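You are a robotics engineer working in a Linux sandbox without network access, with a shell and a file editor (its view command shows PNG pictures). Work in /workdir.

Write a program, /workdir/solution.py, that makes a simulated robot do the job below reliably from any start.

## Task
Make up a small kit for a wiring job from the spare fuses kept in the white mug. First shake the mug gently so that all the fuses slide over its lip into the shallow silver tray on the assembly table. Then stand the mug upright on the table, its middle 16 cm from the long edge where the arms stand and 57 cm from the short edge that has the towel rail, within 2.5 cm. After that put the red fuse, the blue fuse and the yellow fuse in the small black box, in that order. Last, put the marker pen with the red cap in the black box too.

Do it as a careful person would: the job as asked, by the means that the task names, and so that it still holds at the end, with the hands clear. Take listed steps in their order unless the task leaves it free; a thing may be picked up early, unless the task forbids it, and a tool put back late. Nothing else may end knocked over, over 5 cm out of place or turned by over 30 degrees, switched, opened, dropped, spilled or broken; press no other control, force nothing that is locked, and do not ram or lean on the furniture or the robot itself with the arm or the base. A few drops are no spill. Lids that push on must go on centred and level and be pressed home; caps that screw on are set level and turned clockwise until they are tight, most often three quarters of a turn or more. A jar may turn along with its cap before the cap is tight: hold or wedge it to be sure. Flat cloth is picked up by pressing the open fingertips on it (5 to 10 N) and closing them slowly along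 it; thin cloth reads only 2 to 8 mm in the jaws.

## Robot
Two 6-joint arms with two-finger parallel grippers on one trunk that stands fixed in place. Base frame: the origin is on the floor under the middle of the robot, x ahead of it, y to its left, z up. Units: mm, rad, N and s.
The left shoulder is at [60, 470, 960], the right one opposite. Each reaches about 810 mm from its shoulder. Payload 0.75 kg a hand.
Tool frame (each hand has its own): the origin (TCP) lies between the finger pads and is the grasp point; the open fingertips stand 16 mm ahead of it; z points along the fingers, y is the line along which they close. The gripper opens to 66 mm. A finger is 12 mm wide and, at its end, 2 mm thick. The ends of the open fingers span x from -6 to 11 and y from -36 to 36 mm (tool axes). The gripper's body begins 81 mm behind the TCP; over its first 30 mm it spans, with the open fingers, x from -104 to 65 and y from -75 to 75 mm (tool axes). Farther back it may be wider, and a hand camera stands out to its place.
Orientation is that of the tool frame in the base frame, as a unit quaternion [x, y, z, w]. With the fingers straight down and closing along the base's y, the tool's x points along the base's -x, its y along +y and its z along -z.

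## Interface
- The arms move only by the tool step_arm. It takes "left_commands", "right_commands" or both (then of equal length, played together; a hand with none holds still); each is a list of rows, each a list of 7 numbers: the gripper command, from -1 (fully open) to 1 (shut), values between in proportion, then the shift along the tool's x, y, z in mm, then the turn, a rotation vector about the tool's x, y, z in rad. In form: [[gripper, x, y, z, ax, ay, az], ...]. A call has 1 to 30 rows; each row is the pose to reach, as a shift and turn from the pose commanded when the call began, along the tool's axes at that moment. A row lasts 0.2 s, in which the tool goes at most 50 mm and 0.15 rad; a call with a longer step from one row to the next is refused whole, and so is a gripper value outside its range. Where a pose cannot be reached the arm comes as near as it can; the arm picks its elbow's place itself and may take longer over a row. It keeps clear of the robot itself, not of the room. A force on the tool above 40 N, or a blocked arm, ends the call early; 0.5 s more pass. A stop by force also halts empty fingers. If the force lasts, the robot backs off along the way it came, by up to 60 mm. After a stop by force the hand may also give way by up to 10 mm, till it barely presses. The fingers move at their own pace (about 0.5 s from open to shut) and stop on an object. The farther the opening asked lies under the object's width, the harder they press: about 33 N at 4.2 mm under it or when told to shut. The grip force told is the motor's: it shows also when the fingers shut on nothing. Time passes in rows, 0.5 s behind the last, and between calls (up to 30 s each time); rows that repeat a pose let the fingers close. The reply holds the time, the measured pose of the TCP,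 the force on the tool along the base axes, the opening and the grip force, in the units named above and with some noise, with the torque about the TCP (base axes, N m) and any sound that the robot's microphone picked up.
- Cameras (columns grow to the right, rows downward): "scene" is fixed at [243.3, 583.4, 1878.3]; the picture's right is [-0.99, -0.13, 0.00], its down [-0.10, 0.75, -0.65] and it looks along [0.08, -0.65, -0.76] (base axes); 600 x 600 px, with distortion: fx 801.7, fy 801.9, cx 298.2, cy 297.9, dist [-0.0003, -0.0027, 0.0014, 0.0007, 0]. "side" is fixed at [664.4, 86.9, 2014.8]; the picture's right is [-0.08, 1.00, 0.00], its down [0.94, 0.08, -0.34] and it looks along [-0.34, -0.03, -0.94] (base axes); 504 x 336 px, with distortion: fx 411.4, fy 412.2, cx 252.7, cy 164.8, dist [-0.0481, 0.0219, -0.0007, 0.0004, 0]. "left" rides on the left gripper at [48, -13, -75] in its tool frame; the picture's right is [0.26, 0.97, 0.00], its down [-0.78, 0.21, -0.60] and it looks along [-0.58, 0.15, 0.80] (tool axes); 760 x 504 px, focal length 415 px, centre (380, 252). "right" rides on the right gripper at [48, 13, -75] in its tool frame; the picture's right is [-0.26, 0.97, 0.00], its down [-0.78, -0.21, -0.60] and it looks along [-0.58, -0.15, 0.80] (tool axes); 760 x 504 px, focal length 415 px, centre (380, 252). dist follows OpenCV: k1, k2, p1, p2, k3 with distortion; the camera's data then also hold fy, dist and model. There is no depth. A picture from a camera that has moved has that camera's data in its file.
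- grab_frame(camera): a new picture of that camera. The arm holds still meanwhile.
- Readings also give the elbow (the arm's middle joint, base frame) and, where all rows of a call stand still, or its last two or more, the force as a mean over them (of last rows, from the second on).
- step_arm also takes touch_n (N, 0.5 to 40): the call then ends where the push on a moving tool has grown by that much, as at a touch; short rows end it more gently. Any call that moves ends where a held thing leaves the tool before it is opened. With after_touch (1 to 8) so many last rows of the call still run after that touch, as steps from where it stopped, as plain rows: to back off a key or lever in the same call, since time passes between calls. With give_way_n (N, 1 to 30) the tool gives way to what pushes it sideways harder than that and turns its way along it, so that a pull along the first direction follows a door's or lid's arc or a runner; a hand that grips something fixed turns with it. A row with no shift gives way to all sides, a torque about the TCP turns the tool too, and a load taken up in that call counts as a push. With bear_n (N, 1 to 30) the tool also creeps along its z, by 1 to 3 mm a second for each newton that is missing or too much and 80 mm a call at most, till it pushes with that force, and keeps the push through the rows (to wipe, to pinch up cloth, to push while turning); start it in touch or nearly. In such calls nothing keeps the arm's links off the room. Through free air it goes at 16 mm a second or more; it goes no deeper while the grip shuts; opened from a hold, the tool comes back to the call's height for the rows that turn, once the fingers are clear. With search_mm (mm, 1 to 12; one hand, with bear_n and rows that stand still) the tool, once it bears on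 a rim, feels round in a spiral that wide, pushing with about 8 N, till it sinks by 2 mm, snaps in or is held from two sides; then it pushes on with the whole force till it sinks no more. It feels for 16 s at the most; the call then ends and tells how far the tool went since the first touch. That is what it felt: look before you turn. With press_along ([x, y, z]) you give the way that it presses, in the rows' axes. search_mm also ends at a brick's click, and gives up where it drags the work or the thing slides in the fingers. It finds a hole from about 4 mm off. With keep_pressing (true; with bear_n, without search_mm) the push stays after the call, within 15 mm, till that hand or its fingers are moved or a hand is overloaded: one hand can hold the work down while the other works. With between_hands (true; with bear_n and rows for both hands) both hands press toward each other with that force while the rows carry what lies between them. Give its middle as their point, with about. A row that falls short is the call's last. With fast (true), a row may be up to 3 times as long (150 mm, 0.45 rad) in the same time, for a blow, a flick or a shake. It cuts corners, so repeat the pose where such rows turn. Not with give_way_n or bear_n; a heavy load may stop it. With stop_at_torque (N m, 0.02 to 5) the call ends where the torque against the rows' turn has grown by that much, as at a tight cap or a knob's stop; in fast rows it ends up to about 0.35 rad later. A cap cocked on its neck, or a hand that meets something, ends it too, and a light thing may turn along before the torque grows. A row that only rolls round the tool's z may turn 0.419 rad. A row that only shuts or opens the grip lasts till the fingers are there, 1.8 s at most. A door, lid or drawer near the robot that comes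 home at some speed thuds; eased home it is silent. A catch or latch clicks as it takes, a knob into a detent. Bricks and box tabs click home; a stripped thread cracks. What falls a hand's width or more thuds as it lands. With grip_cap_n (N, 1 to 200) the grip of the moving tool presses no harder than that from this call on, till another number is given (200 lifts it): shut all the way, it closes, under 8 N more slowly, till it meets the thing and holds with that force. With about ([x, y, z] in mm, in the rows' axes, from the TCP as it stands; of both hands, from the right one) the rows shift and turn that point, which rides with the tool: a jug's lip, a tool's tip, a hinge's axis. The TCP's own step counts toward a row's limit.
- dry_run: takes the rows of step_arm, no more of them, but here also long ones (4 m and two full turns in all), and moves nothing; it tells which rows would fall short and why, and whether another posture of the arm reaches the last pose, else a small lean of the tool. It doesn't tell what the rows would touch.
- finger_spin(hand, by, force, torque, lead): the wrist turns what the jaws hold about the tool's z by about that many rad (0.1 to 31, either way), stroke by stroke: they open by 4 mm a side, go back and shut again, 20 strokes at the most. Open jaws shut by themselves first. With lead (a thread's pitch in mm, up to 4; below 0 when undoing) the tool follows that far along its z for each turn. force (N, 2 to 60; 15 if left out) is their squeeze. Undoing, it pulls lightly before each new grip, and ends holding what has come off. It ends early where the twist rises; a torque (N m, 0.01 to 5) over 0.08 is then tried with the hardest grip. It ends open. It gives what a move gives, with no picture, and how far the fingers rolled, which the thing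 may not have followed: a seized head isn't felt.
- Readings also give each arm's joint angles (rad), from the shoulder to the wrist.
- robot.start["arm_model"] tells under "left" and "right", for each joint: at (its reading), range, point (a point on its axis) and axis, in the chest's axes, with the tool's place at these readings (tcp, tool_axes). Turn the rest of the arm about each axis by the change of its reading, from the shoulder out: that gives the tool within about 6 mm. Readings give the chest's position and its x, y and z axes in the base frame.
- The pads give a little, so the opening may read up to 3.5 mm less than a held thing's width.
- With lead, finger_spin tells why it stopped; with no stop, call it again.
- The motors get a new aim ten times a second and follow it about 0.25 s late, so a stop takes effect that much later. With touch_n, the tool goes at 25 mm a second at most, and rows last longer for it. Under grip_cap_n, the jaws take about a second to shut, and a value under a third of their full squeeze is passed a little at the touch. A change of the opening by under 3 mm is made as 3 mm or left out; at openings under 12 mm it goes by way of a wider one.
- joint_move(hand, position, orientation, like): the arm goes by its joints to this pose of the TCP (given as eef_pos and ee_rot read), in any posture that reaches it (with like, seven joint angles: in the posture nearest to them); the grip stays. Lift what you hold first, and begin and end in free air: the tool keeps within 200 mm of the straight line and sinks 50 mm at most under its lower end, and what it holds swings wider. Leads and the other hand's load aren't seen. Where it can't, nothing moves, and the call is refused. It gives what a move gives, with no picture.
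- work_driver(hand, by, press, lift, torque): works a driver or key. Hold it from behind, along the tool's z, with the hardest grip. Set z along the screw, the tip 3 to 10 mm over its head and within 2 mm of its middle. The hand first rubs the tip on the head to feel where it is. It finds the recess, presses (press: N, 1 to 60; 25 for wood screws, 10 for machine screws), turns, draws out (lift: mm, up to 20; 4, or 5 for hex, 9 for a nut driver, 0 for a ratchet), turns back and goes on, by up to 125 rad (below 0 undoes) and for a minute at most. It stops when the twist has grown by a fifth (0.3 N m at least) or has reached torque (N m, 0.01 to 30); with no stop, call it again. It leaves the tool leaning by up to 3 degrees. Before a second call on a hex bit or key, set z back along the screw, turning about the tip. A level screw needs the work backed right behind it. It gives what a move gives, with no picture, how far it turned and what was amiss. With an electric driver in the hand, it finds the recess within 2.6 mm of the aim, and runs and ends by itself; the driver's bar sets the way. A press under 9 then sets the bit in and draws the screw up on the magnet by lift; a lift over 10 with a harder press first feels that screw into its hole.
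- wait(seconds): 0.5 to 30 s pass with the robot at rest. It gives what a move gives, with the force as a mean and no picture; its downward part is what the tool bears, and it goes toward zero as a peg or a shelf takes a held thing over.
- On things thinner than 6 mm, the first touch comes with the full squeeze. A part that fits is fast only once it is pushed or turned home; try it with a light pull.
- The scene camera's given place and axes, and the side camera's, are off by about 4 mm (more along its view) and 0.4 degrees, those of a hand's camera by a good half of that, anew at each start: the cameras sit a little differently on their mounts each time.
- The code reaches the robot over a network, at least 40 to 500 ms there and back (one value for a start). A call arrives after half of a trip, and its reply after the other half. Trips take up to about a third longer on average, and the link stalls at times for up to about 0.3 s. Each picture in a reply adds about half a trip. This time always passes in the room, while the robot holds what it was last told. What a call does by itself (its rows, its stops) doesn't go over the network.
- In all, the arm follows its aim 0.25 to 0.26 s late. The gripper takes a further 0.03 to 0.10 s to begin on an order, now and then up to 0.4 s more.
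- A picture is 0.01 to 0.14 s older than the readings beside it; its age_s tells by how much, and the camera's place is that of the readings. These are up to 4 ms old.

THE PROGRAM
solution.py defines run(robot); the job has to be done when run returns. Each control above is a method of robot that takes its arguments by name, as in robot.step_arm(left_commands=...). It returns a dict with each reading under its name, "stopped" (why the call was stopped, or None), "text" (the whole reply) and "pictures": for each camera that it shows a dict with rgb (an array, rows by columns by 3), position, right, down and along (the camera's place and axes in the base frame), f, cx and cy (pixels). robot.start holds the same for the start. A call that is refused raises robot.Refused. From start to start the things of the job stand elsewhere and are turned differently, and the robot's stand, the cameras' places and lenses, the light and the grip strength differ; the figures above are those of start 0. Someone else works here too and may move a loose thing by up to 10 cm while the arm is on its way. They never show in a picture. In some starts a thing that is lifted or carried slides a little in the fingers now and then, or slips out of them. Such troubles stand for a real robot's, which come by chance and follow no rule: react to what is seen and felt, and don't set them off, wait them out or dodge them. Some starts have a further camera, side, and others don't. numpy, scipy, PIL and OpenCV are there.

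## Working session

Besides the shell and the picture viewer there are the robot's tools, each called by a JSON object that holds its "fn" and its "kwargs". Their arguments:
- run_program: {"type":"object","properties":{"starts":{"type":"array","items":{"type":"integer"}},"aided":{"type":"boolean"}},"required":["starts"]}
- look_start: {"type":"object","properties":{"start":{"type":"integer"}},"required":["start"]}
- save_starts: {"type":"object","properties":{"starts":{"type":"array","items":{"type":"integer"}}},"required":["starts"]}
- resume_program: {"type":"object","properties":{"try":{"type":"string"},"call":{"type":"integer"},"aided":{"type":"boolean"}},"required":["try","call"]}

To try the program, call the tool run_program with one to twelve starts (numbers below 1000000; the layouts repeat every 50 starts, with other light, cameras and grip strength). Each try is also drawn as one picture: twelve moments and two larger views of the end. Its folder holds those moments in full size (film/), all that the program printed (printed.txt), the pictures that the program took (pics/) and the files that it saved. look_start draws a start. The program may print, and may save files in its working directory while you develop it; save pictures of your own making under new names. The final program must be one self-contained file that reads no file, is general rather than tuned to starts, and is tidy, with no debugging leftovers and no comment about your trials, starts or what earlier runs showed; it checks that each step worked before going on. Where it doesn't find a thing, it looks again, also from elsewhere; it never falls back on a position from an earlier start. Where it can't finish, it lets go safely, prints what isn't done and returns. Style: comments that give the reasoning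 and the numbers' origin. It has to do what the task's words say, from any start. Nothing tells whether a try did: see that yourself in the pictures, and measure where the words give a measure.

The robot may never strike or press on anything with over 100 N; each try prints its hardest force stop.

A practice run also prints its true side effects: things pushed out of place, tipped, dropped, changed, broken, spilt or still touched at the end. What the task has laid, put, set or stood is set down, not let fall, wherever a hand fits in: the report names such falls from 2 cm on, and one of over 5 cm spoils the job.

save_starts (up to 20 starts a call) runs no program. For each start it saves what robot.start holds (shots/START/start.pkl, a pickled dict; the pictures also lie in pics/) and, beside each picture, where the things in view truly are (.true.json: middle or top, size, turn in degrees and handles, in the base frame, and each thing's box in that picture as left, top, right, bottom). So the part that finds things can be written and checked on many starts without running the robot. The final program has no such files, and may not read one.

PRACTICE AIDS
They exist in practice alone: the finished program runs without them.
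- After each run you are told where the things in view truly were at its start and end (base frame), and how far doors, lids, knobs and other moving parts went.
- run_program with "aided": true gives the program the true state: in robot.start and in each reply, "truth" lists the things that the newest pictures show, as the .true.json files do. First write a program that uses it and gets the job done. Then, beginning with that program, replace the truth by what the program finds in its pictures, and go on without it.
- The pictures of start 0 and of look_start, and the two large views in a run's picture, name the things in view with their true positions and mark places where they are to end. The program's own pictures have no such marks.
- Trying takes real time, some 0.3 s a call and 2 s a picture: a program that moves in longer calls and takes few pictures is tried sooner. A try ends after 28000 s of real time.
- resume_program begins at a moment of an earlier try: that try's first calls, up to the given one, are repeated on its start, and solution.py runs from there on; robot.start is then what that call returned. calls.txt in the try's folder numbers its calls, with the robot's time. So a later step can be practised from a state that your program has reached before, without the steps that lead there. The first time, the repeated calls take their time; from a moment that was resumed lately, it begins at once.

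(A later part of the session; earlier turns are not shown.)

```bash
cd /workdir && cat src/20_vision.py
```

```text
# ------------------------------------------------------------------------- matching outlines

# What a mark on a shape asks of its pixel: an edge, or a colour. A negative kind asks for its absence.
EDGE, DARK, WHITE, WARM, RED, BLUE, YELLOW = range(7)
FUSES = {"red fuse": RED, "blue fuse": BLUE, "yellow fuse": YELLOW}    # in the task's order
LOOSE = (*FUSES, "pen")                       # these may lie any way; the rest stand upright
BINS = 12                                     # edge directions are told apart in steps of 15 degrees
NEUTRAL = 0.4                                 # a hidden mark counts as much as one on clutter


class Fit(namedtuple("Fit", "place heading tilt quality seen score", defaults=(0 * UP, 0, 0, 0))):
    """A shape found in a view, with how well the marks in view fit (0 to 1), their share of all
    marks, and both as one score. The tilt (a rotation vector) is a fuse's or the pen's own; for a
    thing that stands on the table it is the camera's error."""

    @property
    def axes(self):
        return rot(self.tilt) @ rot(self.heading * UP)


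def line(points, spacing=8.0, radius=0.0, facing=(0, 0, 0), kind=EDGE, weight=1.0):
    """Marks along a polyline, as rows of point, tangent, facing, radius, kind and weight."""
    points = np.array(points, float)
    steps = length(np.diff(points, axis=0))
    ends = np.r_[0, np.cumsum(steps)]
    count = max(1, round(ends[-1] / spacing))
    marks = []
    for along in (np.arange(count) + 0.5) * ends[-1] / count:
        i = np.searchsorted(ends, along) - 1
        tangent = (points[i + 1] - points[i]) / steps[i]
        marks.append([*(points[i] + tangent * (along - ends[i])), *tangent, *facing, radius, kind, weight])
    return np.array(marks)


def tube(points, radius, spacing=8.0, **more):
    """Both outlines of a round bar."""
    return np.vstack([line(points, spacing, side * radius, **more) for side in (-1, 1)])


def ring(radius, height, count=24, outward=False, **more):
    """A level circle; one that faces outward shows on its near side only."""
    marks = line([radius * flat(a) + height * UP for a in np.linspace(0, 2 * np.pi, 5 * count + 1)],
                 2 * np.pi * radius / count, **more)
    marks[:, 6:8] = outward * marks[:, :2]
    return marks


def open_box(size):
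    """Rim, foot and floor edges of a tray; the lower ones show from one side only."""
    marks = []
    for quarter in range(4):
        out, along = flat(quarter * np.pi / 2), flat((quarter + 1) * np.pi / 2)
        half = (abs(along) @ size / 2 - WALL) * along
        for inset, height, facing, weight in ((0, size[2], 0, 1), (WALL, size[2], 0, 1),
                                              (0, 0, 1, 0.5), (WALL, FLOOR, -1, 0.5)):
            middle = (abs(out) @ size / 2 - inset) * out + height * UP
            marks.append(line([middle - half, middle + half], 14, facing=facing * out, weight=weight))
    return np.vstack(marks)


def fuse_shape(colour):
    """A chamfered slab shows the outer outline of a round bar laid along its rim."""
    x, y, _ = FUSE_BODY / 2 - 4.2
    rim = [(x, y, 0), (x, -y, 0), (-x, -y, 0), (-x, y, 0), (x, y, 0)]
    blades = [line([(x, 11, 0), (x, 10 + BLADE, 0), (x + 7.5, 10 + BLADE, 0), (x + 7.5, 11, 0)], 3, weight=0.5)
              for x in (-11.5, 4)]
    return np.vstack([line(rim, 2.5, 4.2), line(rim, 2.5, 3, kind=colour), line(rim, 2.5, 5.7, kind=-colour), *blades])


def pen_shape():
    """From its +x end: the red cap, a black band, the white barrel and a short red plug."""
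    bands = [line([(x, radius * np.sin(a), radius * np.cos(a)) for a in np.linspace(-1, 1, 7)], 4)
             for x, radius in ((67, 7.5), (21, 9), (17.5, 8.5), (-60, 8.3), (-67, 7))]
    return np.vstack([*bands, tube([(22, 0, 0), (64, 0, 0)], 9, 6), tube([(-60, 0, 0), (18, 0, 0)], 8.3, weight=0.7),
                      line([(25, 0, 8), (63, 0, 8)], kind=RED, weight=3),
                      tube([(26, 0, 0), (64, 0, 0)], 15, 20, kind=-RED),
                      line([(-64, 0, 7), (-63, 0, 7)], kind=RED, weight=2),
                      line([(-54, 0, 8), (14, 0, 8)], 12, kind=WHITE, weight=1.5)])


SHAPES = {
    **{name: fuse_shape(colour) for name, colour in FUSES.items()},
    "tray": open_box(TRAY_SIZE),
    "box": np.vstack([open_box(BOX_SIZE), ring(45, 50, 12, kind=DARK, weight=2)]),
    "mug": np.vstack([ring(39.5, 95), ring(35.3, 94.5, weight=0.5), ring(38, 2, outward=True),
                      tube([(0, 0, 5), (0, 0, 85)], MUG_RADIUS, 7), tube(HANDLE, 4.5, 6),
                      line(HANDLE, kind=WHITE), ring(37, 94, 12, kind=WHITE, weight=2)]),
    "pen": pen_shape(),
    # The table lies toward +x of its long edge and toward -y of the short edge with the towel rail.
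    # Its top is warmer in colour than the floor.
    "edge": line([(0, -500, 0), (0, 500, 0)]),
    "corner": np.vstack([line([(0, -200, 0), (0, 0, 0), (200, 0, 0)], 5),
                         line([(15, -200, 0), (15, -15, 0), (100, -15, 0)], 10, kind=WARM),
                         line([(-30, -200, 0), (-30, 15, 0), (25, 15, 0)], 10, kind=-WARM)]),
}


class View:
    """A picture with its camera, prepared for matching shapes against it."""

    def __init__(self, picture, hand=None):
        """`hand` is the TCP, the axes and the opening of the hand that carries the camera."""
        self.rgb = np.ascontiguousarray(picture["rgb"])
        self.eye = np.array(picture["position"], float)
        self.axes = np.array([picture["right"], picture["down"], picture["along"]], float)
        self.focal = np.array([picture["f"], picture.get("fy", picture["f"])], np.float32)
        self.middle = np.array([picture["cx"], picture["cy"]], np.float32)
        if "dist" in picture:
            lens = np.vstack([np.c_[np.diag(self.focal), self.middle], UP])
            self.rgb = cv2.undistort(self.rgb, lens, np.array(picture["dist"], float))
        self.open = np.zeros(self.rgb.shape[:2], np.uint8)
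        self.open[2:-2, 2:-2] = 1
        self.on_hand, self.pivot = bool(hand), hand[0] if hand else self.eye
        for finger in finger_corners(hand[2]) if hand else ():
            for i in range(3):
                self.cover(self.pivot + finger[i:i + 2].reshape(-1, 3) @ hand[1].T)
        # In logarithms, contrasts and colours don't depend on the brightness; 12 keeps grain down.
        self.logs = np.log(cv2.GaussianBlur(self.rgb.astype(np.float32), (0, 0), 0.8) + 12)
        self.gaps = self.edge_gaps()
        red, green, blue = np.moveaxis(self.logs, 2, 0)
        light = np.exp(self.logs.mean(axis=2)) - 12
        self.colours = np.array([
            0 * light, ramp(light, 95, 55), ramp(light, 100, 160) * ramp(np.ptp(self.logs, axis=2), 0.45, 0.25),
            ramp(red - blue, -0.25, 0.5), ramp(red - green - abs(green - blue), 0.2, 0.65),
            ramp(blue - red, 0.15, 0.55), ramp(green - blue, 0.35, 0.8)])

    def pixels(self, points):
        seen = (points - self.eye) @ self.axes.T
        return seen[..., :2] / np.maximum(seen[..., 2:], 1) * self.focal + self.middle

    def on_level(self, pixels, height):
        """The points at this height that show at these pixels."""
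        rays = np.c_[(pixels - self.middle) / self.focal, np.ones(len(pixels))] @ self.axes
        return self.eye + rays * (height - self.eye[2]) / np.minimum(rays[:, 2:], -1e-3)

    def level(self, tilt):
        """Takes a tilt error that a fit has shown out of the camera's pose."""
        self.eye, self.axes = self.pivot + rot(-tilt) @ (self.eye - self.pivot), self.axes @ rot(tilt)

    def cover(self, points, margin=5):
        """Marks the outline of these points as hidden."""
        hull = cv2.convexHull(np.clip(self.pixels(points), -8000, 8000).astype(np.int32))
        cv2.fillConvexPoly(self.open, hull, 0)
        cv2.polylines(self.open, [hull], True, 0, 2 * margin)

    def paint_over(self, colour, place):
        """Fills in a fuse's white label from its coloured border. From aside only an L of that shows,
        which is made whole by mirroring it through the middle of its longest chord."""
        _, patches = cv2.connectedComponents((self.colours[colour] * self.open > 0.6).astype(np.uint8))
        pixels = np.argwhere(patches)[:, ::-1]
        pixels = pixels[length(self.on_level(pixels, place[2]) - place) < 28]
        if len(pixels):
            patch = patches[pixels[:, 1], pixels[:, 0]]
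            hull = cv2.convexHull(pixels[patch == np.bincount(patch).argmax()])[:, 0]
            i, j = divmod(length(hull[:, None] - hull).argmax(), len(hull))
            whole = cv2.convexHull(np.vstack([hull, hull[i] + hull[j] - hull]))
            cv2.fillConvexPoly(self.colours[colour], whole if cv2.contourArea(whole) > 1.2 * cv2.contourArea(hull) else hull, 1)

    def edge_gaps(self):
        """For each direction, every pixel's distance to the nearest edge that runs that way."""
        slopes = [cv2.Sobel(self.logs, cv2.CV_32F, *order) for order in ((1, 0), (0, 1))]
        strength = np.hypot(*slopes)
        best = strength.argmax(axis=2)[..., None]
        dx, dy = ((1000 * np.take_along_axis(slope, best, 2)[..., 0]).astype(np.int16) for slope in slopes)
        level = 1000 * max(0.12, 2.5 * np.median(strength.max(axis=2)))    # well over the grain
        edges = (cv2.Canny(dx, dy, 0.6 * level, level, L2gradient=True) > 0) & (self.open > 0)
        direction = np.arctan2(dx, -dy) * BINS / np.pi
        others = (~edges | (abs(wrap(direction - k, BINS)) > 1) for k in range(BINS))
        return np.array([cv2.distanceTransform(other.astype(np.uint8), cv2.DIST_L2, 3) for other in others])

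    def match(self, marks, places, axes, slack):
        """For each pose, how well the marks fit to within `slack` mm, and the share of them in view."""
        marks = marks.astype(np.float32)
        axes = (self.axes @ axes).astype(np.float32)
        at, tangent, facing = (np.moveaxis(axes @ marks[:, i:i + 3].T, 1, 0) for i in (0, 3, 6))
        origins = ((places - self.eye) @ self.axes.T).astype(np.float32)
        at = at + origins.T[..., None]
        seen = (facing * at).sum(axis=0) <= 0
        kind, weight = marks[:, 10].astype(int), marks[:, 11] / marks[:, 11].sum()
        if marks[:, 9].any():    # move such marks from the bar's axis to where the line of sight grazes it
            radius = np.outer(-np.sign((axes[..., 2] * origins).sum(axis=1)), marks[:, 9])    # from below, sides swap
            side = np.cross(tangent, at, axis=0)
            square = (side * side).sum(axis=0) + 1
            at = (at + np.cross(tangent, side, axis=0) * radius ** 2 / square
                  + side * radius * np.sqrt(np.maximum(1 - radius ** 2 / square, 0.1) / square))
        depth = np.maximum(at[2], 1)
        x, y = at[0] / depth, at[1] / depth
        rows, columns = self.open.shape
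        u = np.clip(x * self.focal[0] + self.middle[0], 0, columns - 1).astype(int)
        v = np.clip(y * self.focal[1] + self.middle[1], 0, rows - 1).astype(int)
        seen &= (self.open[v, u] > 0) & (depth > 1)
        direction = np.arctan2(tangent[1] - y * tangent[2], tangent[0] - x * tangent[2])
        gap = self.gaps[np.rint(direction * BINS / np.pi).astype(int) % BINS, v, u]
        fit = np.where(kind == EDGE, 1 / (1 + (gap / (0.7 + slack * self.focal[0] / depth)) ** 2),
                       abs(self.colours[abs(kind), v, u] - (kind < 0)))
        return np.where(seen, fit, NEUTRAL) @ weight, seen @ weight


def climb(score, start, spread, slacks, count=400):
    """Cross-entropy search for the best score near `start`; `spread` holds the first steps as rows."""
    best = start
    for slack in slacks:
        tries = np.vstack([best, start + RANDOM.normal(size=(count, len(spread))) @ spread])
        elite = tries[np.argsort(-score(tries, slack))[:count // 6]]
        best, spread = elite[0], (elite - start) / np.sqrt(len(elite))
        start = elite.mean(axis=0)
    return best


def refine(view, name, guess, shift=10.0, turn=6 * DEGREE, lift=5.0, tilt=2.5 * DEGREE, room=None, rough=False):
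    """Fits a shape near `guess`, which may be off by about the amounts given.

    A hand's camera is truly tilted about the TCP, which makes standing things seem to lean. That
    tilt is fitted along, and the place returned is where the TCP must read to be at the thing.
    Fuses and the pen may truly lean; a fuse stays within its `room`, and hardly higher than on
    another. A `rough` guess comes from a search: it is only climbed from, and counts as more
    likely to lie flat than to lean as guessed.
    """
    marks, loose, free = SHAPES[name], name in LOOSE, float(view.on_hand)
    pivot, likely_tilt = guess.place if loose else view.pivot, 0 * UP if rough else guess.tilt
    start = np.r_[pivot + rot(guess.tilt) @ (guess.place - pivot), guess.heading, guess.tilt[:2]]
    scales = np.array([shift, shift, free * lift, turn, free * tilt, free * tilt])
    spread = np.vstack([np.diag(np.minimum(scales * [1, 1, 1, 1, 1.5, 1.5], [3, 3, 2, 0.15, 0.25, 0.25])),
                        np.r_[free * 0.025 * (guess.place - view.eye), 0, 0, 0]])

    def unpack(tries):
        tilts = tries[:, 4:] @ np.eye(2, 3)
        places = tries[:, :3] if loose else pivot + turned(rot(-tilts), tries[:, :3] - pivot)
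        return places, tilts, rot(tilts) @ rot(tries[:, 3:4] * UP)

    def score(tries, slack):
        places, tilts, axes = unpack(tries)
        errors = np.c_[(places - guess.place) / [shift, shift, lift], (tries[:, 3] - guess.heading) / turn,
                       length(tilts - likely_tilt) / tilt]
        doubt = np.log1p(errors ** 2 / 2).sum(axis=1)
        if room:
            corners = places[:, None] + outline(name) @ np.swapaxes(axes, 1, 2)
            hovering = corners[..., 2].min(axis=1) - (room.middle[2] - room.half[2]) - FUSE_BODY[2]
            doubt += np.maximum(gap(room, corners).max(axis=1) - 5, 0) + np.maximum(hovering, 0) / 3
        return view.match(marks, tries[:, :3], axes, slack)[0] - 0.012 * doubt

    tries = start[None] if rough else start + RANDOM.normal(size=(2000, 6)) * scales
    slacks = np.geomspace(3, 0.5, 16 if free else 8) * (0.5 if name in FUSES else 1)
    tops = np.array([climb(score, one, spread, slacks) for one in tries[np.argsort(-score(tries, slacks[0]))[:4]]])
    best = tops[[score(tops, 2 * slacks[-1]).argmax()]]
    places, tilts, axes = unpack(best)
    (fit,), (seen,) = view.match(marks, best[:, :3], axes, 2 * slacks[-1])
    quality = NEUTRAL + (fit - NEUTRAL) / max(seen, 0.1)
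    return Fit(places[0], best[0, 3], tilts[0], quality, seen, score(best, 2 * slacks[-1])[0])


def search(view, name, places, headings, tilts=0 * UP, slack=5.0, keep=5, **doubts):
    """Tries a shape at many poses, each a place, a heading and a tilt, and refines the best few."""
    tries = np.c_[places, headings, np.broadcast_to(tilts, places.shape)]
    for step, share in ((5 if len(tries) > 8000 else 1, 0.08), (1, 0.3)):
        scores = [view.match(SHAPES[name][::step], part[:, :3], rot(part[:, 4:]) @ rot(part[:, 3:4] * UP), slack)[0]
                  for part in np.array_split(tries, len(tries) // 2000 + 1)]
        tries = tries[np.argsort(-np.concatenate(scores))[:max(200, int(share * len(tries)))]]
    fits = []
    while len(tries) and len(fits) < keep:
        guess = Fit(tries[0, :3], tries[0, 3], tries[0, 4:])
        fits.append(refine(view, name, guess, 30, 30 * DEGREE, rough=True, **doubts))
        apart = tries - tries[0]
        tries = tries[(length(apart[:, :2]) > 14) | (abs(wrap(apart[:, 3])) > 0.3) | (length(apart[:, 4:]) > 0.3)]
    return max(fits, key=lambda fit: fit.score)


def find_fuse(view, name, room):
    """The fuse of this colour that rests on the floor of `room`, if its colour shows there at all."""
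    floor, (rows, columns) = room.middle[2] - room.half[2], view.open.shape
    pixels = grid(range(0, columns, 3), range(0, rows, 3)).astype(int)
    points = view.on_level(pixels, floor + FUSE_BODY[2])
    colour = (view.colours[FUSES[name]] * view.open)[pixels[:, 1], pixels[:, 0]] * (gap(room, points) < 15)
    strongest = np.argsort(-colour)[:600]
    points, colour = points[strongest], np.maximum(colour[strongest] - 0.4, 0)
    if colour.sum() < 1:
        return None
    near = length(points[:, None] - points) < 20
    middle = np.average(points, axis=0, weights=colour * near[(near @ colour).argmax()])
    view.paint_over(FUSES[name], middle)
    fits = []
    for lean, ways in ((0, 1), (30, 6), (60, 8), (90, 10)):    # from lying flat to standing on edge
        x, y, heading, way = grid(range(-8, 9, 4), range(-8, 9, 4), range(0, 360, 20), np.arange(ways) * 360 / ways).T
        tilts = lean * DEGREE * flat(way * DEGREE)
        lowest = ((rot(tilts) @ rot(np.outer(heading * DEGREE, UP)))[:, 2] @ outline(name).T).min(axis=1, keepdims=True)
        places = view.on_level(view.pixels(middle[None]), floor - lowest) + np.c_[x, y, 0 * x]
        fits.append(search(view, name, places, heading * DEGREE, tilts, 1.5, 3, lift=3.0, tilt=6 * DEGREE, room=room))
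    return max(fits, key=lambda fit: fit.score)


def find_long_edge(view):
    """The table's near edge. The stand has edges along it, but no straight metre lies farther out."""
    tries = grid(np.arange(150, 520, 2), [0], [TABLE], np.arange(-10, 10, 0.25) * DEGREE)
    fit, seen = view.match(SHAPES["edge"], tries[:, :3], rot(tries[:, 3:] * UP), 1.5)
    quality = NEUTRAL + (fit - NEUTRAL) / np.maximum(seen, 0.4)
    quality *= abs(tries[:, 3] - tries[quality.argmax(), 3]) < 0.8 * DEGREE    # they are all parallel
    outermost = tries[quality > 0.72 * quality.max(), 0].max()
    best = np.argmax(quality * (tries[:, 0] > outermost - 12))
    return Fit(tries[best, :3], tries[best, 3], quality=quality[best])


def mount_error(picture, tcp, axes, opening):
    """How far the fingers show from where they should (tool axes), and the score of that fit."""
    marks = []
    for tip, root in finger_corners(opening)[:, :2]:
        marks += [line([tip[0], tip[1]], 2), line([tip[0], root[0]], 4), line([tip[2], root[2]], 4)]
    view, marks = View(picture), np.vstack(marks)

    def score(shifts, slack):
        fit = view.match(marks, tcp + shifts @ axes.T, np.tile(axes, (len(shifts), 1, 1)), slack)[0]
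        return fit - 0.001 * length(shifts) ** 2

    shift = climb(score, np.zeros(3), 2.5 * np.eye(3), np.geomspace(2, 0.2, 10))
    return shift, score(shift[None], 0.3)[0]
```

```bash
cd /workdir && cat dev/spy.py dev/build.sh dev/lg.sh dev/ed.py dev/t_plan.py dev/t_arm2.py; ls runs runs/* | head -80
```

```text
# ======================= DEV ONLY =======================
import pickle as _pk, time as _tm, builtins as _bi, traceback as _tb
np.set_printoptions(precision=1, suppress=True, linewidth=250)
_S = dict(T={}, depth=0, clock=0, n=0, log=[], txt=None, setbacks=[], ind=0)
def _say(*a):
    if _S['txt'] is None: _S['txt'] = open('log.txt', 'w')
    _bi.print('%6.1f' % _S['clock'], ' ' * _S['ind'], *a, file=_S['txt'], flush=True)
def print(*a):
    _say('PRINT', *a)
    if a[0] == 'Setback:': _S['setbacks'].append('%.0f' % _S['clock'])
    else: _bi.print(*[str(x)[:50] for x in a], 'setbacks', len(_S['setbacks']))
def _truth(items):
    T = _S['T']; fs = []
    for o in items:
        n = o['name'] if o['name'] != 'parts tray' else ('tray' if o['size'][2] < 40 else 'box')
        n = 'pen' if n == 'marker pen' else n
        if n == 'fuse': fs.append(o); continue
        if n in ('tray', 'box', 'pen', 'mug') and n in T and n not in [a.held for a in _S['job'].arms] and n not in _S.get('was', ()):
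            if np.abs(np.subtract(T[n]['centre'], o['centre'])).max() > 3: _say('MOVED', n, T[n]['centre'], T[n]['yaw'], '->', o['centre'], o['yaw'], o['tilt'])
        T[n] = o
    T['fuses'] = fs; _S['was'] = [a.held for a in _S['job'].arms] if 'job' in _S else []
def _true_fit(n, near=None):
    T = _S['T']
    if n == 'corner' and 'assembly table' in T:
        top = T['assembly table']['top']; return Fit(np.array([top[0] - 412, top[1] + 923, 920.]), 0.), 0
    if n in FUSES:
        if not T.get('fuses'): return None
        c = near.place + 6 * near.axes[:, 1]; o = min(T['fuses'], key=lambda o: length(o['centre'] - c))
        return Fit(np.array(o['centre']) - 6 * near.axes[:, 1], np.radians(o['yaw'])), o['tilt']
    if n not in T: return None
    o = T[n]; a = np.radians(o['yaw']); c = np.array(o['centre'], float)
    if n == 'mug': c -= 19 * flat(a)
    return Fit(np.array([c[0], c[1], c[2] if n == 'pen' else c[2] - o['size'][2] / 2]), a), o['tilt']
class _Spy:
    def __init__(s, r): s.r = r; s.start = r.start; s.Refused = r.Refused; s.calls = 0
    def step_arm(s, **k):
        r = s.r.step_arm(**k); _S['clock'] = r['clock']; s.calls += 1
        h = 'left' if 'left_commands' in k else 'right'
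        extra = [l for l in r['text'].split('\n') if not l.startswith(('left', 'right', 'chest', 'clock', 'stopped', 'truth'))]
        _say('.%d' % s.calls, h[0], len(k[h + '_commands']), np.array(r[h + '_eef_pos']), 'F', np.round(r[h + '_contact_force']), 'w', r[h + '_width'], r[h + '_grasp_force'], 'J', np.round(np.array(r[h + '_joint angles'])[[1, 3, 5]] * 100).astype(int), (r['stopped'] or '')[:60], extra or '')
        return r
    def grab_frame(s, camera):
        r = s.r.grab_frame(camera=camera); s.calls += 1
        if 'truth' in r: _truth(r['truth'])
        _say('.%d' % s.calls, 'PIC', camera)
        return r
def _draw(view, name, fit, path):
    im = np.ascontiguousarray(view.rgb[..., ::-1]).copy()
    cs, _ = cv2.findContours(view.open, cv2.RETR_LIST, cv2.CHAIN_APPROX_SIMPLE); cv2.drawContours(im, cs, -1, (255, 0, 255), 1)
    R = fit.axes; o = fit.place if name in LOOSE else view.pivot + rot(fit.tilt) @ (fit.place - view.pivot)
    for m in SHAPES[name]:
        P = o + R @ m[:3]; t = R @ m[3:6]; c = P - view.eye
        if (R @ m[6:9]) @ c > 0 or m[10]: continue
        s = np.cross(t, c); d = length(s); s /= d; r = m[9]
        P = P + np.cross(t, s) * r * r / d + s * r * np.sqrt(max(0, 1 - r * r / d / d))
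        if (P - view.eye) @ view.axes[2] < 5: continue
        a, b = (np.clip(view.pixels(np.array([P - 1.2 * t, P + 1.2 * t])) - 0.5, -3000, 3000) * 16).astype(int)
        cv2.line(im, tuple(a), tuple(b), (0, 255, 0), 1, cv2.LINE_AA, 4)
    cv2.putText(im, path + ' %s q%.2f' % (name, fit.quality), (4, 20), 0, 0.7, (0, 255, 255), 2)
    cv2.imwrite(path + '.jpg', im)
def _wrap_fit(f):
    def g(view, name, *a, **k):
        _S['depth'] += 1; t = _tm.process_time()
        try: fit = f(view, name, *a, **k)
        finally: _S['depth'] -= 1
        if _S['depth'] == 0:
            if fit is None: _say('   ', f.__name__, name, None); return fit
            _S['n'] += 1; tf = _true_fit(name, fit)
            per = np.pi / 2 if name in FUSES else 2 * np.pi if name == 'mug' else np.pi
            err = 'ERR %s yaw %.1f ttilt %d' % (fit.place - tf[0].place, np.degrees(wrap(fit.heading - tf[0].heading, per)), tf[1]) if tf else ''
            _say('   #%d' % _S['n'], f.__name__, name, fit.place, 'h %.0f' % np.degrees(fit.heading), 'tilt', np.degrees(fit.tilt[:2]), 'q %.2f seen %.2f' % (fit.quality, fit.seen), err, '%.1fs' % (_tm.process_time() - t))
            _draw(view, name, fit, 'f%03d' % _S['n'])
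            _S['log'].append(dict(n=_S['n'], f=f.__name__, name=name, png=cv2.imencode('.png', view.rgb)[1] if view is not _S.get('lastview') else None, open=np.packbits(view.open), eye=view.eye, axes=view.axes, focal=view.focal, middle=view.middle,
                                  pivot=view.pivot, on_hand=view.on_hand, fit=tuple(fit), args=[tuple(x) if isinstance(x, tuple) else x for x in a if not callable(x) and not (isinstance(x, np.ndarray) and x.size > 500)], kw={n: tuple(x) if isinstance(x, tuple) else x for n, x in k.items()}, T=dict(_S['T']),
                                  things={n: tuple(x) for n, x in _S['job'].things.items()}))
            _S['lastview'] = view
        return fit
    return g
refine, search, find_fuse = map(_wrap_fit, (refine, search, find_fuse))
def _short(x):
    if isinstance(x, Arm): return x.side
    if isinstance(x, Plan): return 'Plan(%.1f at %s h %.0f p %.0f open %.0f)' % (x.cost, x.place, np.degrees(heading_of(x.axes[:, 1])) - 90, np.degrees(np.arcsin(np.clip(-x.axes[2, 2], -1, 1))), x.opening)
    if isinstance(x, (View, Fit)): return '_'
    if isinstance(x, (tuple, list)): return ' '.join(map(_short, x))
    if isinstance(x, np.ndarray) and x.ndim > 1: return '[]'
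    if isinstance(x, float): return '%.1f' % x
    return str(x)
def _wrap(cls, n, enter=True):
    f = getattr(cls, n)
    def g(s, *a, **k):
        if enter: _say(n, _short(a))
        _S['ind'] += 1
        try: r = f(s, *a, **k)
        finally: _S['ind'] -= 1
        if r is not None and n not in ('locate', 'view_from'): _say(n, '=', _short(r), ('| off %s' % (s.place - a[0])) if n == 'press' else '')
        if n == 'settle': _say('settled', s.place - a[0], '%.1f' % np.degrees(length(rotvec(s.axes.T @ a[1]))), np.round(s.trail * 1000).astype(int).tolist())
        if n == 'take_mug' or n == 'check_grip' or (n == 'swing_mug'):
            arm = s.left if n != 'check_grip' else a[0]
            if arm.held: p, R = arm.load_pose(); _say('   LOAD', arm.held, p + (R @ [19, 0, 47.5] if arm.held == 'mug' else 0), 'tilt %.1f' % np.degrees(np.arccos(R[2, 2])), 'true(last pic)', {k: _S['T'].get(arm.held, {}).get(k) for k in ('centre', 'tilt', 'yaw')})
        if n == 'fuses_in': _say('   TRUE fuses', [(o['centre'], o['yaw'], o['tilt']) for o in _S['T'].get('fuses', [])])
        return r
    setattr(cls, n, g)
for _n in 'recover steer survey locate fuses_in check_grip get_bearings mug_shift take_mug swing_mug post_watch pour stand_mug take put draw_out fetch_fuse find_lost box_up clear_away'.split(): _wrap(Job, _n)
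for _n in 'grasp drop fingertip handle pour viewpoint'.split(): _wrap(Planner, _n, False)
for _n in 'press'.split(): _wrap(Arm, _n, False)
_stays = Job.tray_stays
def _stays2(s, first, fit):
    views = []; look = s.right.look
    s.right.look = lambda: (views.append(look()), views[-1])[1]
    try: r = _stays(s, first, fit)
    finally: del s.right.look
    place, axes = apparent_pose(first.pivot, fit); m = [v.match(SHAPES['tray'], place[None], axes[None], 1.5) for v in (first, views[0])]
    _S['n'] += 1; _draw(views[0], 'tray', fit, 'f%03d' % _S['n'])
    _say('   #%d' % _S['n'], 'tray_stays', r, 'seen %.2f drop %.2f' % (m[0][1][0], (m[0][0][0] - m[1][0][0]) / max(m[0][1][0], .15)), 'true mug', _S['T']['mug']['centre'], _S['T']['mug']['tilt'], 'read', s.left.load_pose()[0] + s.left.load_pose()[1] @ [19, 0, 47.5], 'fuses', [o['centre'] for o in _S['T']['fuses']])
    return r
Job.tray_stays = _stays2
_init = Job.__init__
def _init2(s, robot): _init(s, robot); _S['job'] = s
Job.__init__ = _init2
_run = run
def run(robot):
    if 'truth' in robot.start: _truth(robot.start['truth'])
    t = _tm.process_time()
    try: _run(_Spy(robot))
    except Exception: _say(_tb.format_exc()); _bi.print(_tb.format_exc()[-400:])
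    finally:
        _pk.dump(_S['log'], open('fits.pkl', 'wb'))
        m, c = _true_fit('mug'), _true_fit('corner')
        if m and c: print('RESULT mug axis', (m[0].place - c[0].place - [160, -570, 0])[:2], 'cpu %.0f' % (_tm.process_time() - t))
#!/bin/bash
# build.sh [dev]
cd /workdir; cat src/*.py > solution.py; [ "$1" = dev ] && cat dev/spy.py >> solution.py; python -c "import ast;ast.parse(open('/workdir/solution.py').read())" && wc -l solution.py
#!/bin/bash
# lg.sh run from to [all]
awk -v a=${2:-0} -v b=${3:-99999} '$1+0>=a && $1+0<=b' /workdir/runs/$1/log.txt | { [ -n "$4" ] && cat || grep -v -E '^ *[0-9.]+ +\.[0-9]+ (l|r|PIC)|viewpoint =|locate |settled|survey '; } | sed -E 's/ +/ /g; s/\[ /[/g' | cut -c1-${W:-200}
G,V,M,A,P,J=['/workdir/src/%s.py'%n for n in '10_geometry 20_vision 30_model 40_arm 50_plans 60_job'.split()]
H='/workdir/src/00_head.py'; SPY='/workdir/dev/spy.py'
def sub(path, old, new, count=1):
    s=open(path).read()
    assert s.count(old)>=1, (path, old)
    assert count!=1 or s.count(old)==1, (path, old, s.count(old))
    open(path,'w').write(s.replace(old,new))
def between(path, a, b, new):
    s=open(path).read(); i=s.index(a); j=s.index(b,i)
    open(path,'w').write(s[:i]+new+s[j:])
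from lib import *
class R: pass
def setup(s):
    r=R(); r.start=pickle.load(open(f'/workdir/shots/{s}/start.pkl','rb')); T=load(s); c=true_corner(T)
    th={n:true_fit(T,n) for n in('mug','tray','box','pen')}; th['edge']=Fit(np.array([c[0],0,920.]),0.)
    return Arm(r,'left'),Arm(r,'right'),th
def sol(th,wo=()): return [x for n,f in th.items() if n not in wo for x in solids_of(n,*pose_of(n,f))]
def put(a,p): a.place,a.axes=p.place,p.axes; a.at=a.joints(p.place,p.axes)
def hp(p): z=p.axes[:,2]; return '%.1f h%4.0f p%3.0f'%(p.cost,np.degrees(heading_of(z)),np.degrees(np.arcsin(-z[2])))
def slant(a,p): return np.degrees(np.arccos(-(p.axes@(np.array([0,-.2,.98])@a.eye_axes))[2]))
if __name__=='__main__':
  for s in eval(sys.argv[1]):
    t0=time.time(); L,Rr,th=setup(s); o='%2d'%s
    for a,n,d,sl in((L,'mug',260,43),(Rr,'tray',350,45),(Rr,'tray',260,10),(Rr,'box',260,0),(Rr,'pen',250,20)):
        p=Planner(a,sol(th)).viewpoint(th[n].place,d,sl*DEGREE); o+=' %s %.1f/%2.0f'%(n[0],p.cost,slant(a,p))
    p=Planner(L,sol(th,['mug'])).handle(th['mug']); o+=' | handle '+hp(p); put(L,p); L.width=10
    m=th['mug']; D=rot(np.cross(UP,-flat(m.heading))*12*DEGREE); L.take_on('mug',p.place+D@(m.place-p.place),D@m.axes)
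    st,c=Planner(L,sol(th,['mug'])).pour(upright_stance(m.place,m.heading),th['tray']); o+=' | pour %.1f way %4.0f spin %3.0f rel %3.0f'%(c,*np.degrees(st[0,2:4]),np.degrees(wrap(st[0,2]-th['tray'].heading,np.pi)))
    p=Planner(Rr,sol(th)).grasp('pen',th['pen']); o+=' | pen '+hp(p); put(Rr,p); Rr.width=16; Rr.take_on('pen',*pose_of('pen',th['pen']))
    p=Planner(Rr,sol(th,['pen'])).drop('box',th['box'],th['box'].place); o+=' drop '+hp(p)
    print(o,'%.1fs'%(time.time()-t0),flush=True)
from t_plan import *
import lib
def strain2(joints):
    _, shoulder, elbow, roll, wrist, spin = np.moveaxis(joints, -1, 0)
    cost = 0
    for angle, easy, hard in ((elbow, 1.15, 0.6), (elbow, 2.2, 2.6), (shoulder, -0.4, -0.8), (shoulder, 1.15, 1.3),
                              (abs(roll), 1.6, 2.7), (wrist, 0.6, 0.3), (wrist, 2.0, 2.16), (abs(spin), 2.2, 2.95)):
        share = np.maximum((angle - easy) / (hard - easy), 0)
        cost = cost + 3 * np.minimum(share, 1) ** 2 + 100 * (share > 1) * share
    return cost
lib.strain=strain2
for s in eval(sys.argv[1]):
    L,Rr,th=setup(s); o='%2d mug %s tray %s'%(s,th['mug'].place[:2].astype(int),th['tray'].place[:2].astype(int))
    for a in (L,Rr):
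        p=Planner(a,sol(th,['mug'])).handle(th['mug']); put(a,p); a.width=10; o+=' | %s h %.0f e%.2f'%(a.side[0],p.cost,a.at[2])
        m=th['mug']; D=rot(np.cross(UP,-flat(m.heading))*8*DEGREE); a.take_on('mug',p.place+D@(m.place-p.place),D@m.axes)
        st,c=Planner(a,sol(th,['mug'])).pour(upright_stance(m.place,m.heading),th['tray']); J=a.joints(*a.holding_at(*mug_poses(st)))
        o+=' p %.0f w %.0f e%.2f'%(c,np.degrees(st[0,2]),J[:,2].min())
    print(o,flush=True)
runs:
004_start3
005_start3
006_start3
007_start3
008_start3
009_start3
010_start3
011_start0
011_start1
011_start17
011_start2
011_start34
011_start4
011_start5
011_start6
012_start2
012_start6
013_start2
014_start2
015_start0
015_start1
015_start17
015_start3
015_start34
015_start4
016_start3
016_start34
017_start0
017_start1
017_start17
017_start34
017_start4
017_start5
017_start7
017_start8

runs/004_start3:
pics

runs/005_start3:
calls.txt
film
film.png
log.pkl
pics
printed.txt
solution.py

runs/006_start3:
calls.txt
film
film.png
log.pkl
pics
printed.txt
solution.py

runs/007_start3:
calls.txt
film
film.png
log.pkl
pics
printed.txt
solution.py

runs/008_start3:
calls.txt
film
film.png
log.pkl
pics
printed.txt
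solution.py

runs/009_start3:
calls.txt
film
film.png
```

View /workdir/runs/017_start17/film.png

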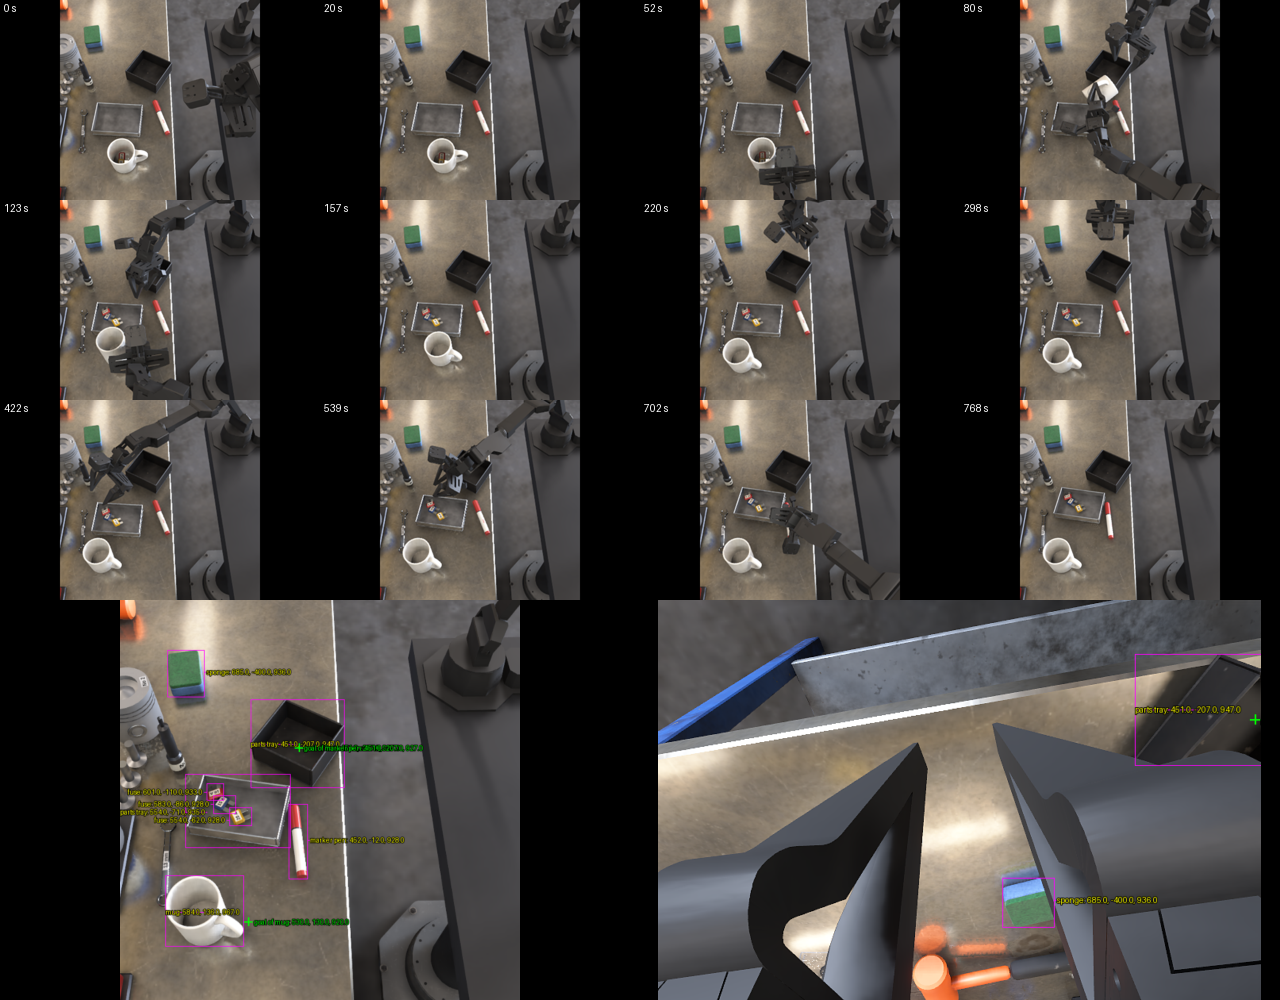

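```bash
cd /workdir && W=170 dev/lg.sh 017_start0 0 400 all | tail -90
```

```text
 112.2 .54 l 30 [456.8 -170.3 1056.6] F [-15. 18. 1.] w 10.1 32.8 stopped in row 8 (left hand): the force on the tool passed its limit at 40 N (the readings are from afte
 112.2 PRINT Setback: the left arm was stopped: stopped in row 8 (left hand): the force on the tool passed its limit at 40 N (the readings are from after the stop); the c
 112.2 recover 
 113.8 .55 l 4 [456.9 -170.4 1056.7] F [-13. 16. -1.] w 10.1 32.8 ['stops so far: 6, the hardest at 40 N']
 115.5 .56 r 4 [484.9 -267.8 1113.8] F [0. -1. -0.] w 66.0 0.1 ['stops so far: 6, the hardest at 40 N']
 115.5 pour 
 115.5 swing_mug [525.4 72.7 0.1 0. 0. ] 12
 117.7 .57 l 30 [459.4 -169.3 1059. ] F [-14. 16. -2.] w 10.1 32.7 stopped in row 8 (left hand): the force on the tool passed its limit at 40 N (the readings are from aft
 117.7 PRINT Setback: the left arm was stopped: stopped in row 8 (left hand): the force on the tool passed its limit at 40 N (the readings are from after the stop); the c
 117.7 recover 
 119.4 .58 l 4 [460. -169.2 1059.6] F [-8. 11. -2.] w 10.1 33.1 ['stops so far: 7, the hardest at 40 N']
 121.0 .59 r 4 [484.9 -267.8 1113.8] F [-0. -1. -1.] w 66.0 0.1 ['stops so far: 7, the hardest at 40 N']
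 121.0 pour 
 121.0 swing_mug [525.4 72.7 0.1 0. 0. ] 12
 123.3 .60 l 30 [457.4 -170.2 1058.7] F [-9. 12. -2.] w 10.1 33.1 stopped in row 8 (left hand): the force on the tool passed its limit at 40 N (the readings are from afte
 123.3 PRINT Setback: the left arm was stopped: stopped in row 8 (left hand): the force on the tool passed its limit at 40 N (the readings are from after the stop); the c
 123.3 recover 
 124.9 .61 l 4 [457.1 -170.6 1060.2] F [-14. 18. -2.] w 10.1 33.1 ['stops so far: 8, the hardest at 40 N']
 126.6 .62 r 4 [484.8 -267.8 1113.8] F [-1. -0. -0.] w 66.0 0.1 ['stops so far: 8, the hardest at 40 N']
 126.6 pour 
 126.6 swing_mug [525.4 72.7 0.1 0. 0. ] 12
 128.8 .63 l 30 [458.3 -169.3 1059.5] F [-1. 3. -0.] w 10.1 33.4 stopped in row 7 (left hand): the force on the tool passed its limit at 40 N (the readings are from after
 128.8 PRINT Setback: the left arm was stopped: stopped in row 7 (left hand): the force on the tool passed its limit at 40 N (the readings are from after the stop); the c
 128.8 recover 
 130.5 .64 l 4 [458. -169.8 1059.8] F [-2. 4. -1.] w 10.1 33.0 ['stops so far: 9, the hardest at 40 N']
 132.1 .65 r 4 [484.8 -267.8 1113.7] F [-1. -1. 0.] w 66.0 0.0 ['stops so far: 9, the hardest at 40 N']
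 132.1 pour 
 132.1 swing_mug [525.4 72.7 0.1 0. 0. ] 12
 134.3 .66 l 30 [456.3 -169.6 1061.6] F [-2. 3. 0.] w 9.9 33.1 stopped in row 7 (left hand): the force on the tool passed its limit at 40 N (the readings are from after t
 134.3 PRINT Setback: the left arm was stopped: stopped in row 7 (left hand): the force on the tool passed its limit at 40 N (the readings are from after the stop); the c
 134.3 recover 
 136.0 .67 l 4 [456. -170.1 1061.5] F [0. 1. 0.] w 9.9 32.8 ['stops so far: 10, the hardest at 40 N']
 137.6 .68 r 4 [484.8 -267.8 1113.7] F [0. 0. 0.] w 66.0 0.0 ['stops so far: 10, the hardest at 40 N']
 137.6 pour 
 137.6 swing_mug [525.4 72.7 0.1 0. 0. ] 12
 140.0 .69 l 30 [455.8 -168.2 1060.4] F [4. -3. 1.] w 9.9 32.7 stopped in row 8 (left hand): the force on the tool passed its limit at 40 N (the readings are from after t
 140.0 PRINT Setback: the left arm was stopped: stopped in row 8 (left hand): the force on the tool passed its limit at 40 N (the readings are from after the stop); the c
 140.0 recover 
 141.7 .70 l 4 [455.6 -168.4 1060. ] F [-4. 4. -1.] w 9.9 33.1 ['stops so far: 11, the hardest at 40 N']
 143.3 .71 r 4 [484.8 -267.8 1113.7] F [-1. 0. -0.] w 66.0 0.1 ['stops so far: 11, the hardest at 40 N']
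 143.3 pour 
 143.3 swing_mug [525.4 72.7 0.1 0. 0. ] 12
 145.9 .72 l 30 [452.2 -161.2 1061.6] F [-15. 18. -4.] w 9.9 33.0 stopped in row 9 (left hand): the force on the tool passed its limit at 40 N (the readings are from afte
 145.9 PRINT Setback: the left arm was stopped: stopped in row 9 (left hand): the force on the tool passed its limit at 40 N (the readings are from after the stop); the c
 145.9 recover 
 147.6 .73 l 4 [452.4 -161.8 1062.7] F [-15. 18. -4.] w 9.9 32.6 ['stops so far: 12, the hardest at 40 N']
 149.2 .74 r 4 [484.8 -267.8 1113.6] F [1. 0. 0.] w 66.0 0.0 ['stops so far: 12, the hardest at 40 N']
 149.2 pour 
 149.2 swing_mug [525.4 72.7 0.1 0. 0. ] 12
 151.6 .75 l 30 [454.2 -166.5 1061.6] F [-9. 12. -1.] w 9.9 33.1 stopped in row 8 (left hand): the force on the tool passed its limit at 40 N (the readings are from after
 151.6 PRINT Setback: the left arm was stopped: stopped in row 8 (left hand): the force on the tool passed its limit at 40 N (the readings are from after the stop); the c
 151.6 recover 
 153.3 .76 l 4 [453.9 -166.9 1062. ] F [-12. 15. -3.] w 9.9 33.1 ['stops so far: 13, the hardest at 40 N']
 155.0 .77 r 4 [484.8 -267.8 1113.6] F [-1. 0. 0.] w 66.0 0.0 ['stops so far: 13, the hardest at 40 N']
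 155.0 pour 
 155.0 swing_mug [525.4 72.7 0.1 0. 0. ] 12
 157.5 .78 l 30 [453.9 -164.1 1060.7] F [-6. 8. -3.] w 9.9 33.0 stopped in row 9 (left hand): the force on the tool passed its limit at 40 N (the readings are from after 
 157.5 PRINT Setback: the left arm was stopped: stopped in row 9 (left hand): the force on the tool passed its limit at 40 N (the readings are from after the stop); the c
 157.5 clear_away 
 157.5 recover 
 159.2 .79 l 4 [453.6 -164.9 1061.2] F [-6. 7. -2.] w 9.9 33.3 ['stops so far: 14, the hardest at 40 N']
 160.8 .80 r 4 [484.8 -267.8 1113.6] F [0. 0. -0.] w 66.0 0.0 ['stops so far: 14, the hardest at 40 N']
 160.8 stand_mug 
 160.8 swing_mug [525.4 72.7 0.1 0. 0. ] 12
 163.3 .81 l 30 [454.9 -164.3 1061.5] F [-15. 20. -4.] w 9.9 32.5 stopped in row 9 (left hand): the force on the tool passed its limit at 40 N (the readings are from afte
 163.3 PRINT Setback: the left arm was stopped: stopped in row 9 (left hand): the force on the tool passed its limit at 40 N (the readings are from after the stop); the c
 163.3 recover 
 165.0 .82 l 4 [454.7 -165.1 1063. ] F [-11. 14. -4.] w 9.9 32.9 ['stops so far: 15, the hardest at 40 N']
 166.6 .83 r 4 [484.8 -267.8 1113.6] F [-1. -1. -0.] w 66.0 0.1 ['stops so far: 15, the hardest at 40 N']
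 166.6 clear_away 
 166.6 recover 
 168.3 .84 l 4 [454.6 -165.4 1063.4] F [-9. 11. -2.] w 9.9 33.3 ['stops so far: 15, the hardest at 40 N']
 169.9 .85 r 4 [484.8 -267.8 1113.6] F [-0. -1. -0.] w 66.0 0.1 ['stops so far: 15, the hardest at 40 N']
 169.9 stand_mug 
 169.9 swing_mug [525.4 72.7 0.1 0. 0. ] 12
 172.0 .86 l 30 [455.2 -164.9 1059.3] F [-8. 12. -3.] w 9.9 33.2 stopped in row 7 (left hand): the force on the tool passed its limit at 40 N (the readings are from after
 172.0 PRINT Setback: the left arm was stopped: stopped in row 7 (left hand): the force on the tool passed its limit at 40 N (the readings are from after the stop); the c
 172.0 recover 
 173.7 .87 l 4 [454.9 -165.7 1061.3] F [-17. 18. -3.] w 9.9 33.4 ['stops so far: 16, the hardest at 40 N']
 175.3 .88 r 4 [484.8 -267.8 1113.6] F [-0. 0. 0.] w 66.0 0.2 ['stops so far: 16, the hardest at 40 N']
 175.3 clear_away 
 175.3 recover 
 177.0 .89 l 4 [454.5 -166.2 1062.1] F [-12. 14. -3.] w 9.9 32.8 ['stops so far: 16, the hardest at 40 N']
 178.6 .90 r 4 [484.8 -267.8 1113.6] F [-1. 0. 0.] w 66.0 0.2 ['stops so far: 16, the hardest at 40 N']
 178.6 stand_mug 
 178.6 swing_mug [525.4 72.7 0.1 0. 0. ] 12
 180.9 .91 l 30 [453.2 -163.4 1063. ] F [-15. 19. -4.] w 9.9 33.2 stopped in row 8 (left hand): the force on the tool passed its limit at 40 N (the readings are from afte
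 180.9 PRINT Setback: the left arm was stopped: stopped in row 8 (left hand): the force on the tool passed its limit at 40 N (the readings are from after the stop); the c
 180.9 PRINT Not done: shake the fuses into the tray; stand the mug at its place; put the red fuse in the box; put the blue fuse in the box; put the yellow fuse in the bo
 180.9 PRINT RESULT mug axis [-17.4 -265.2] cpu 17
```

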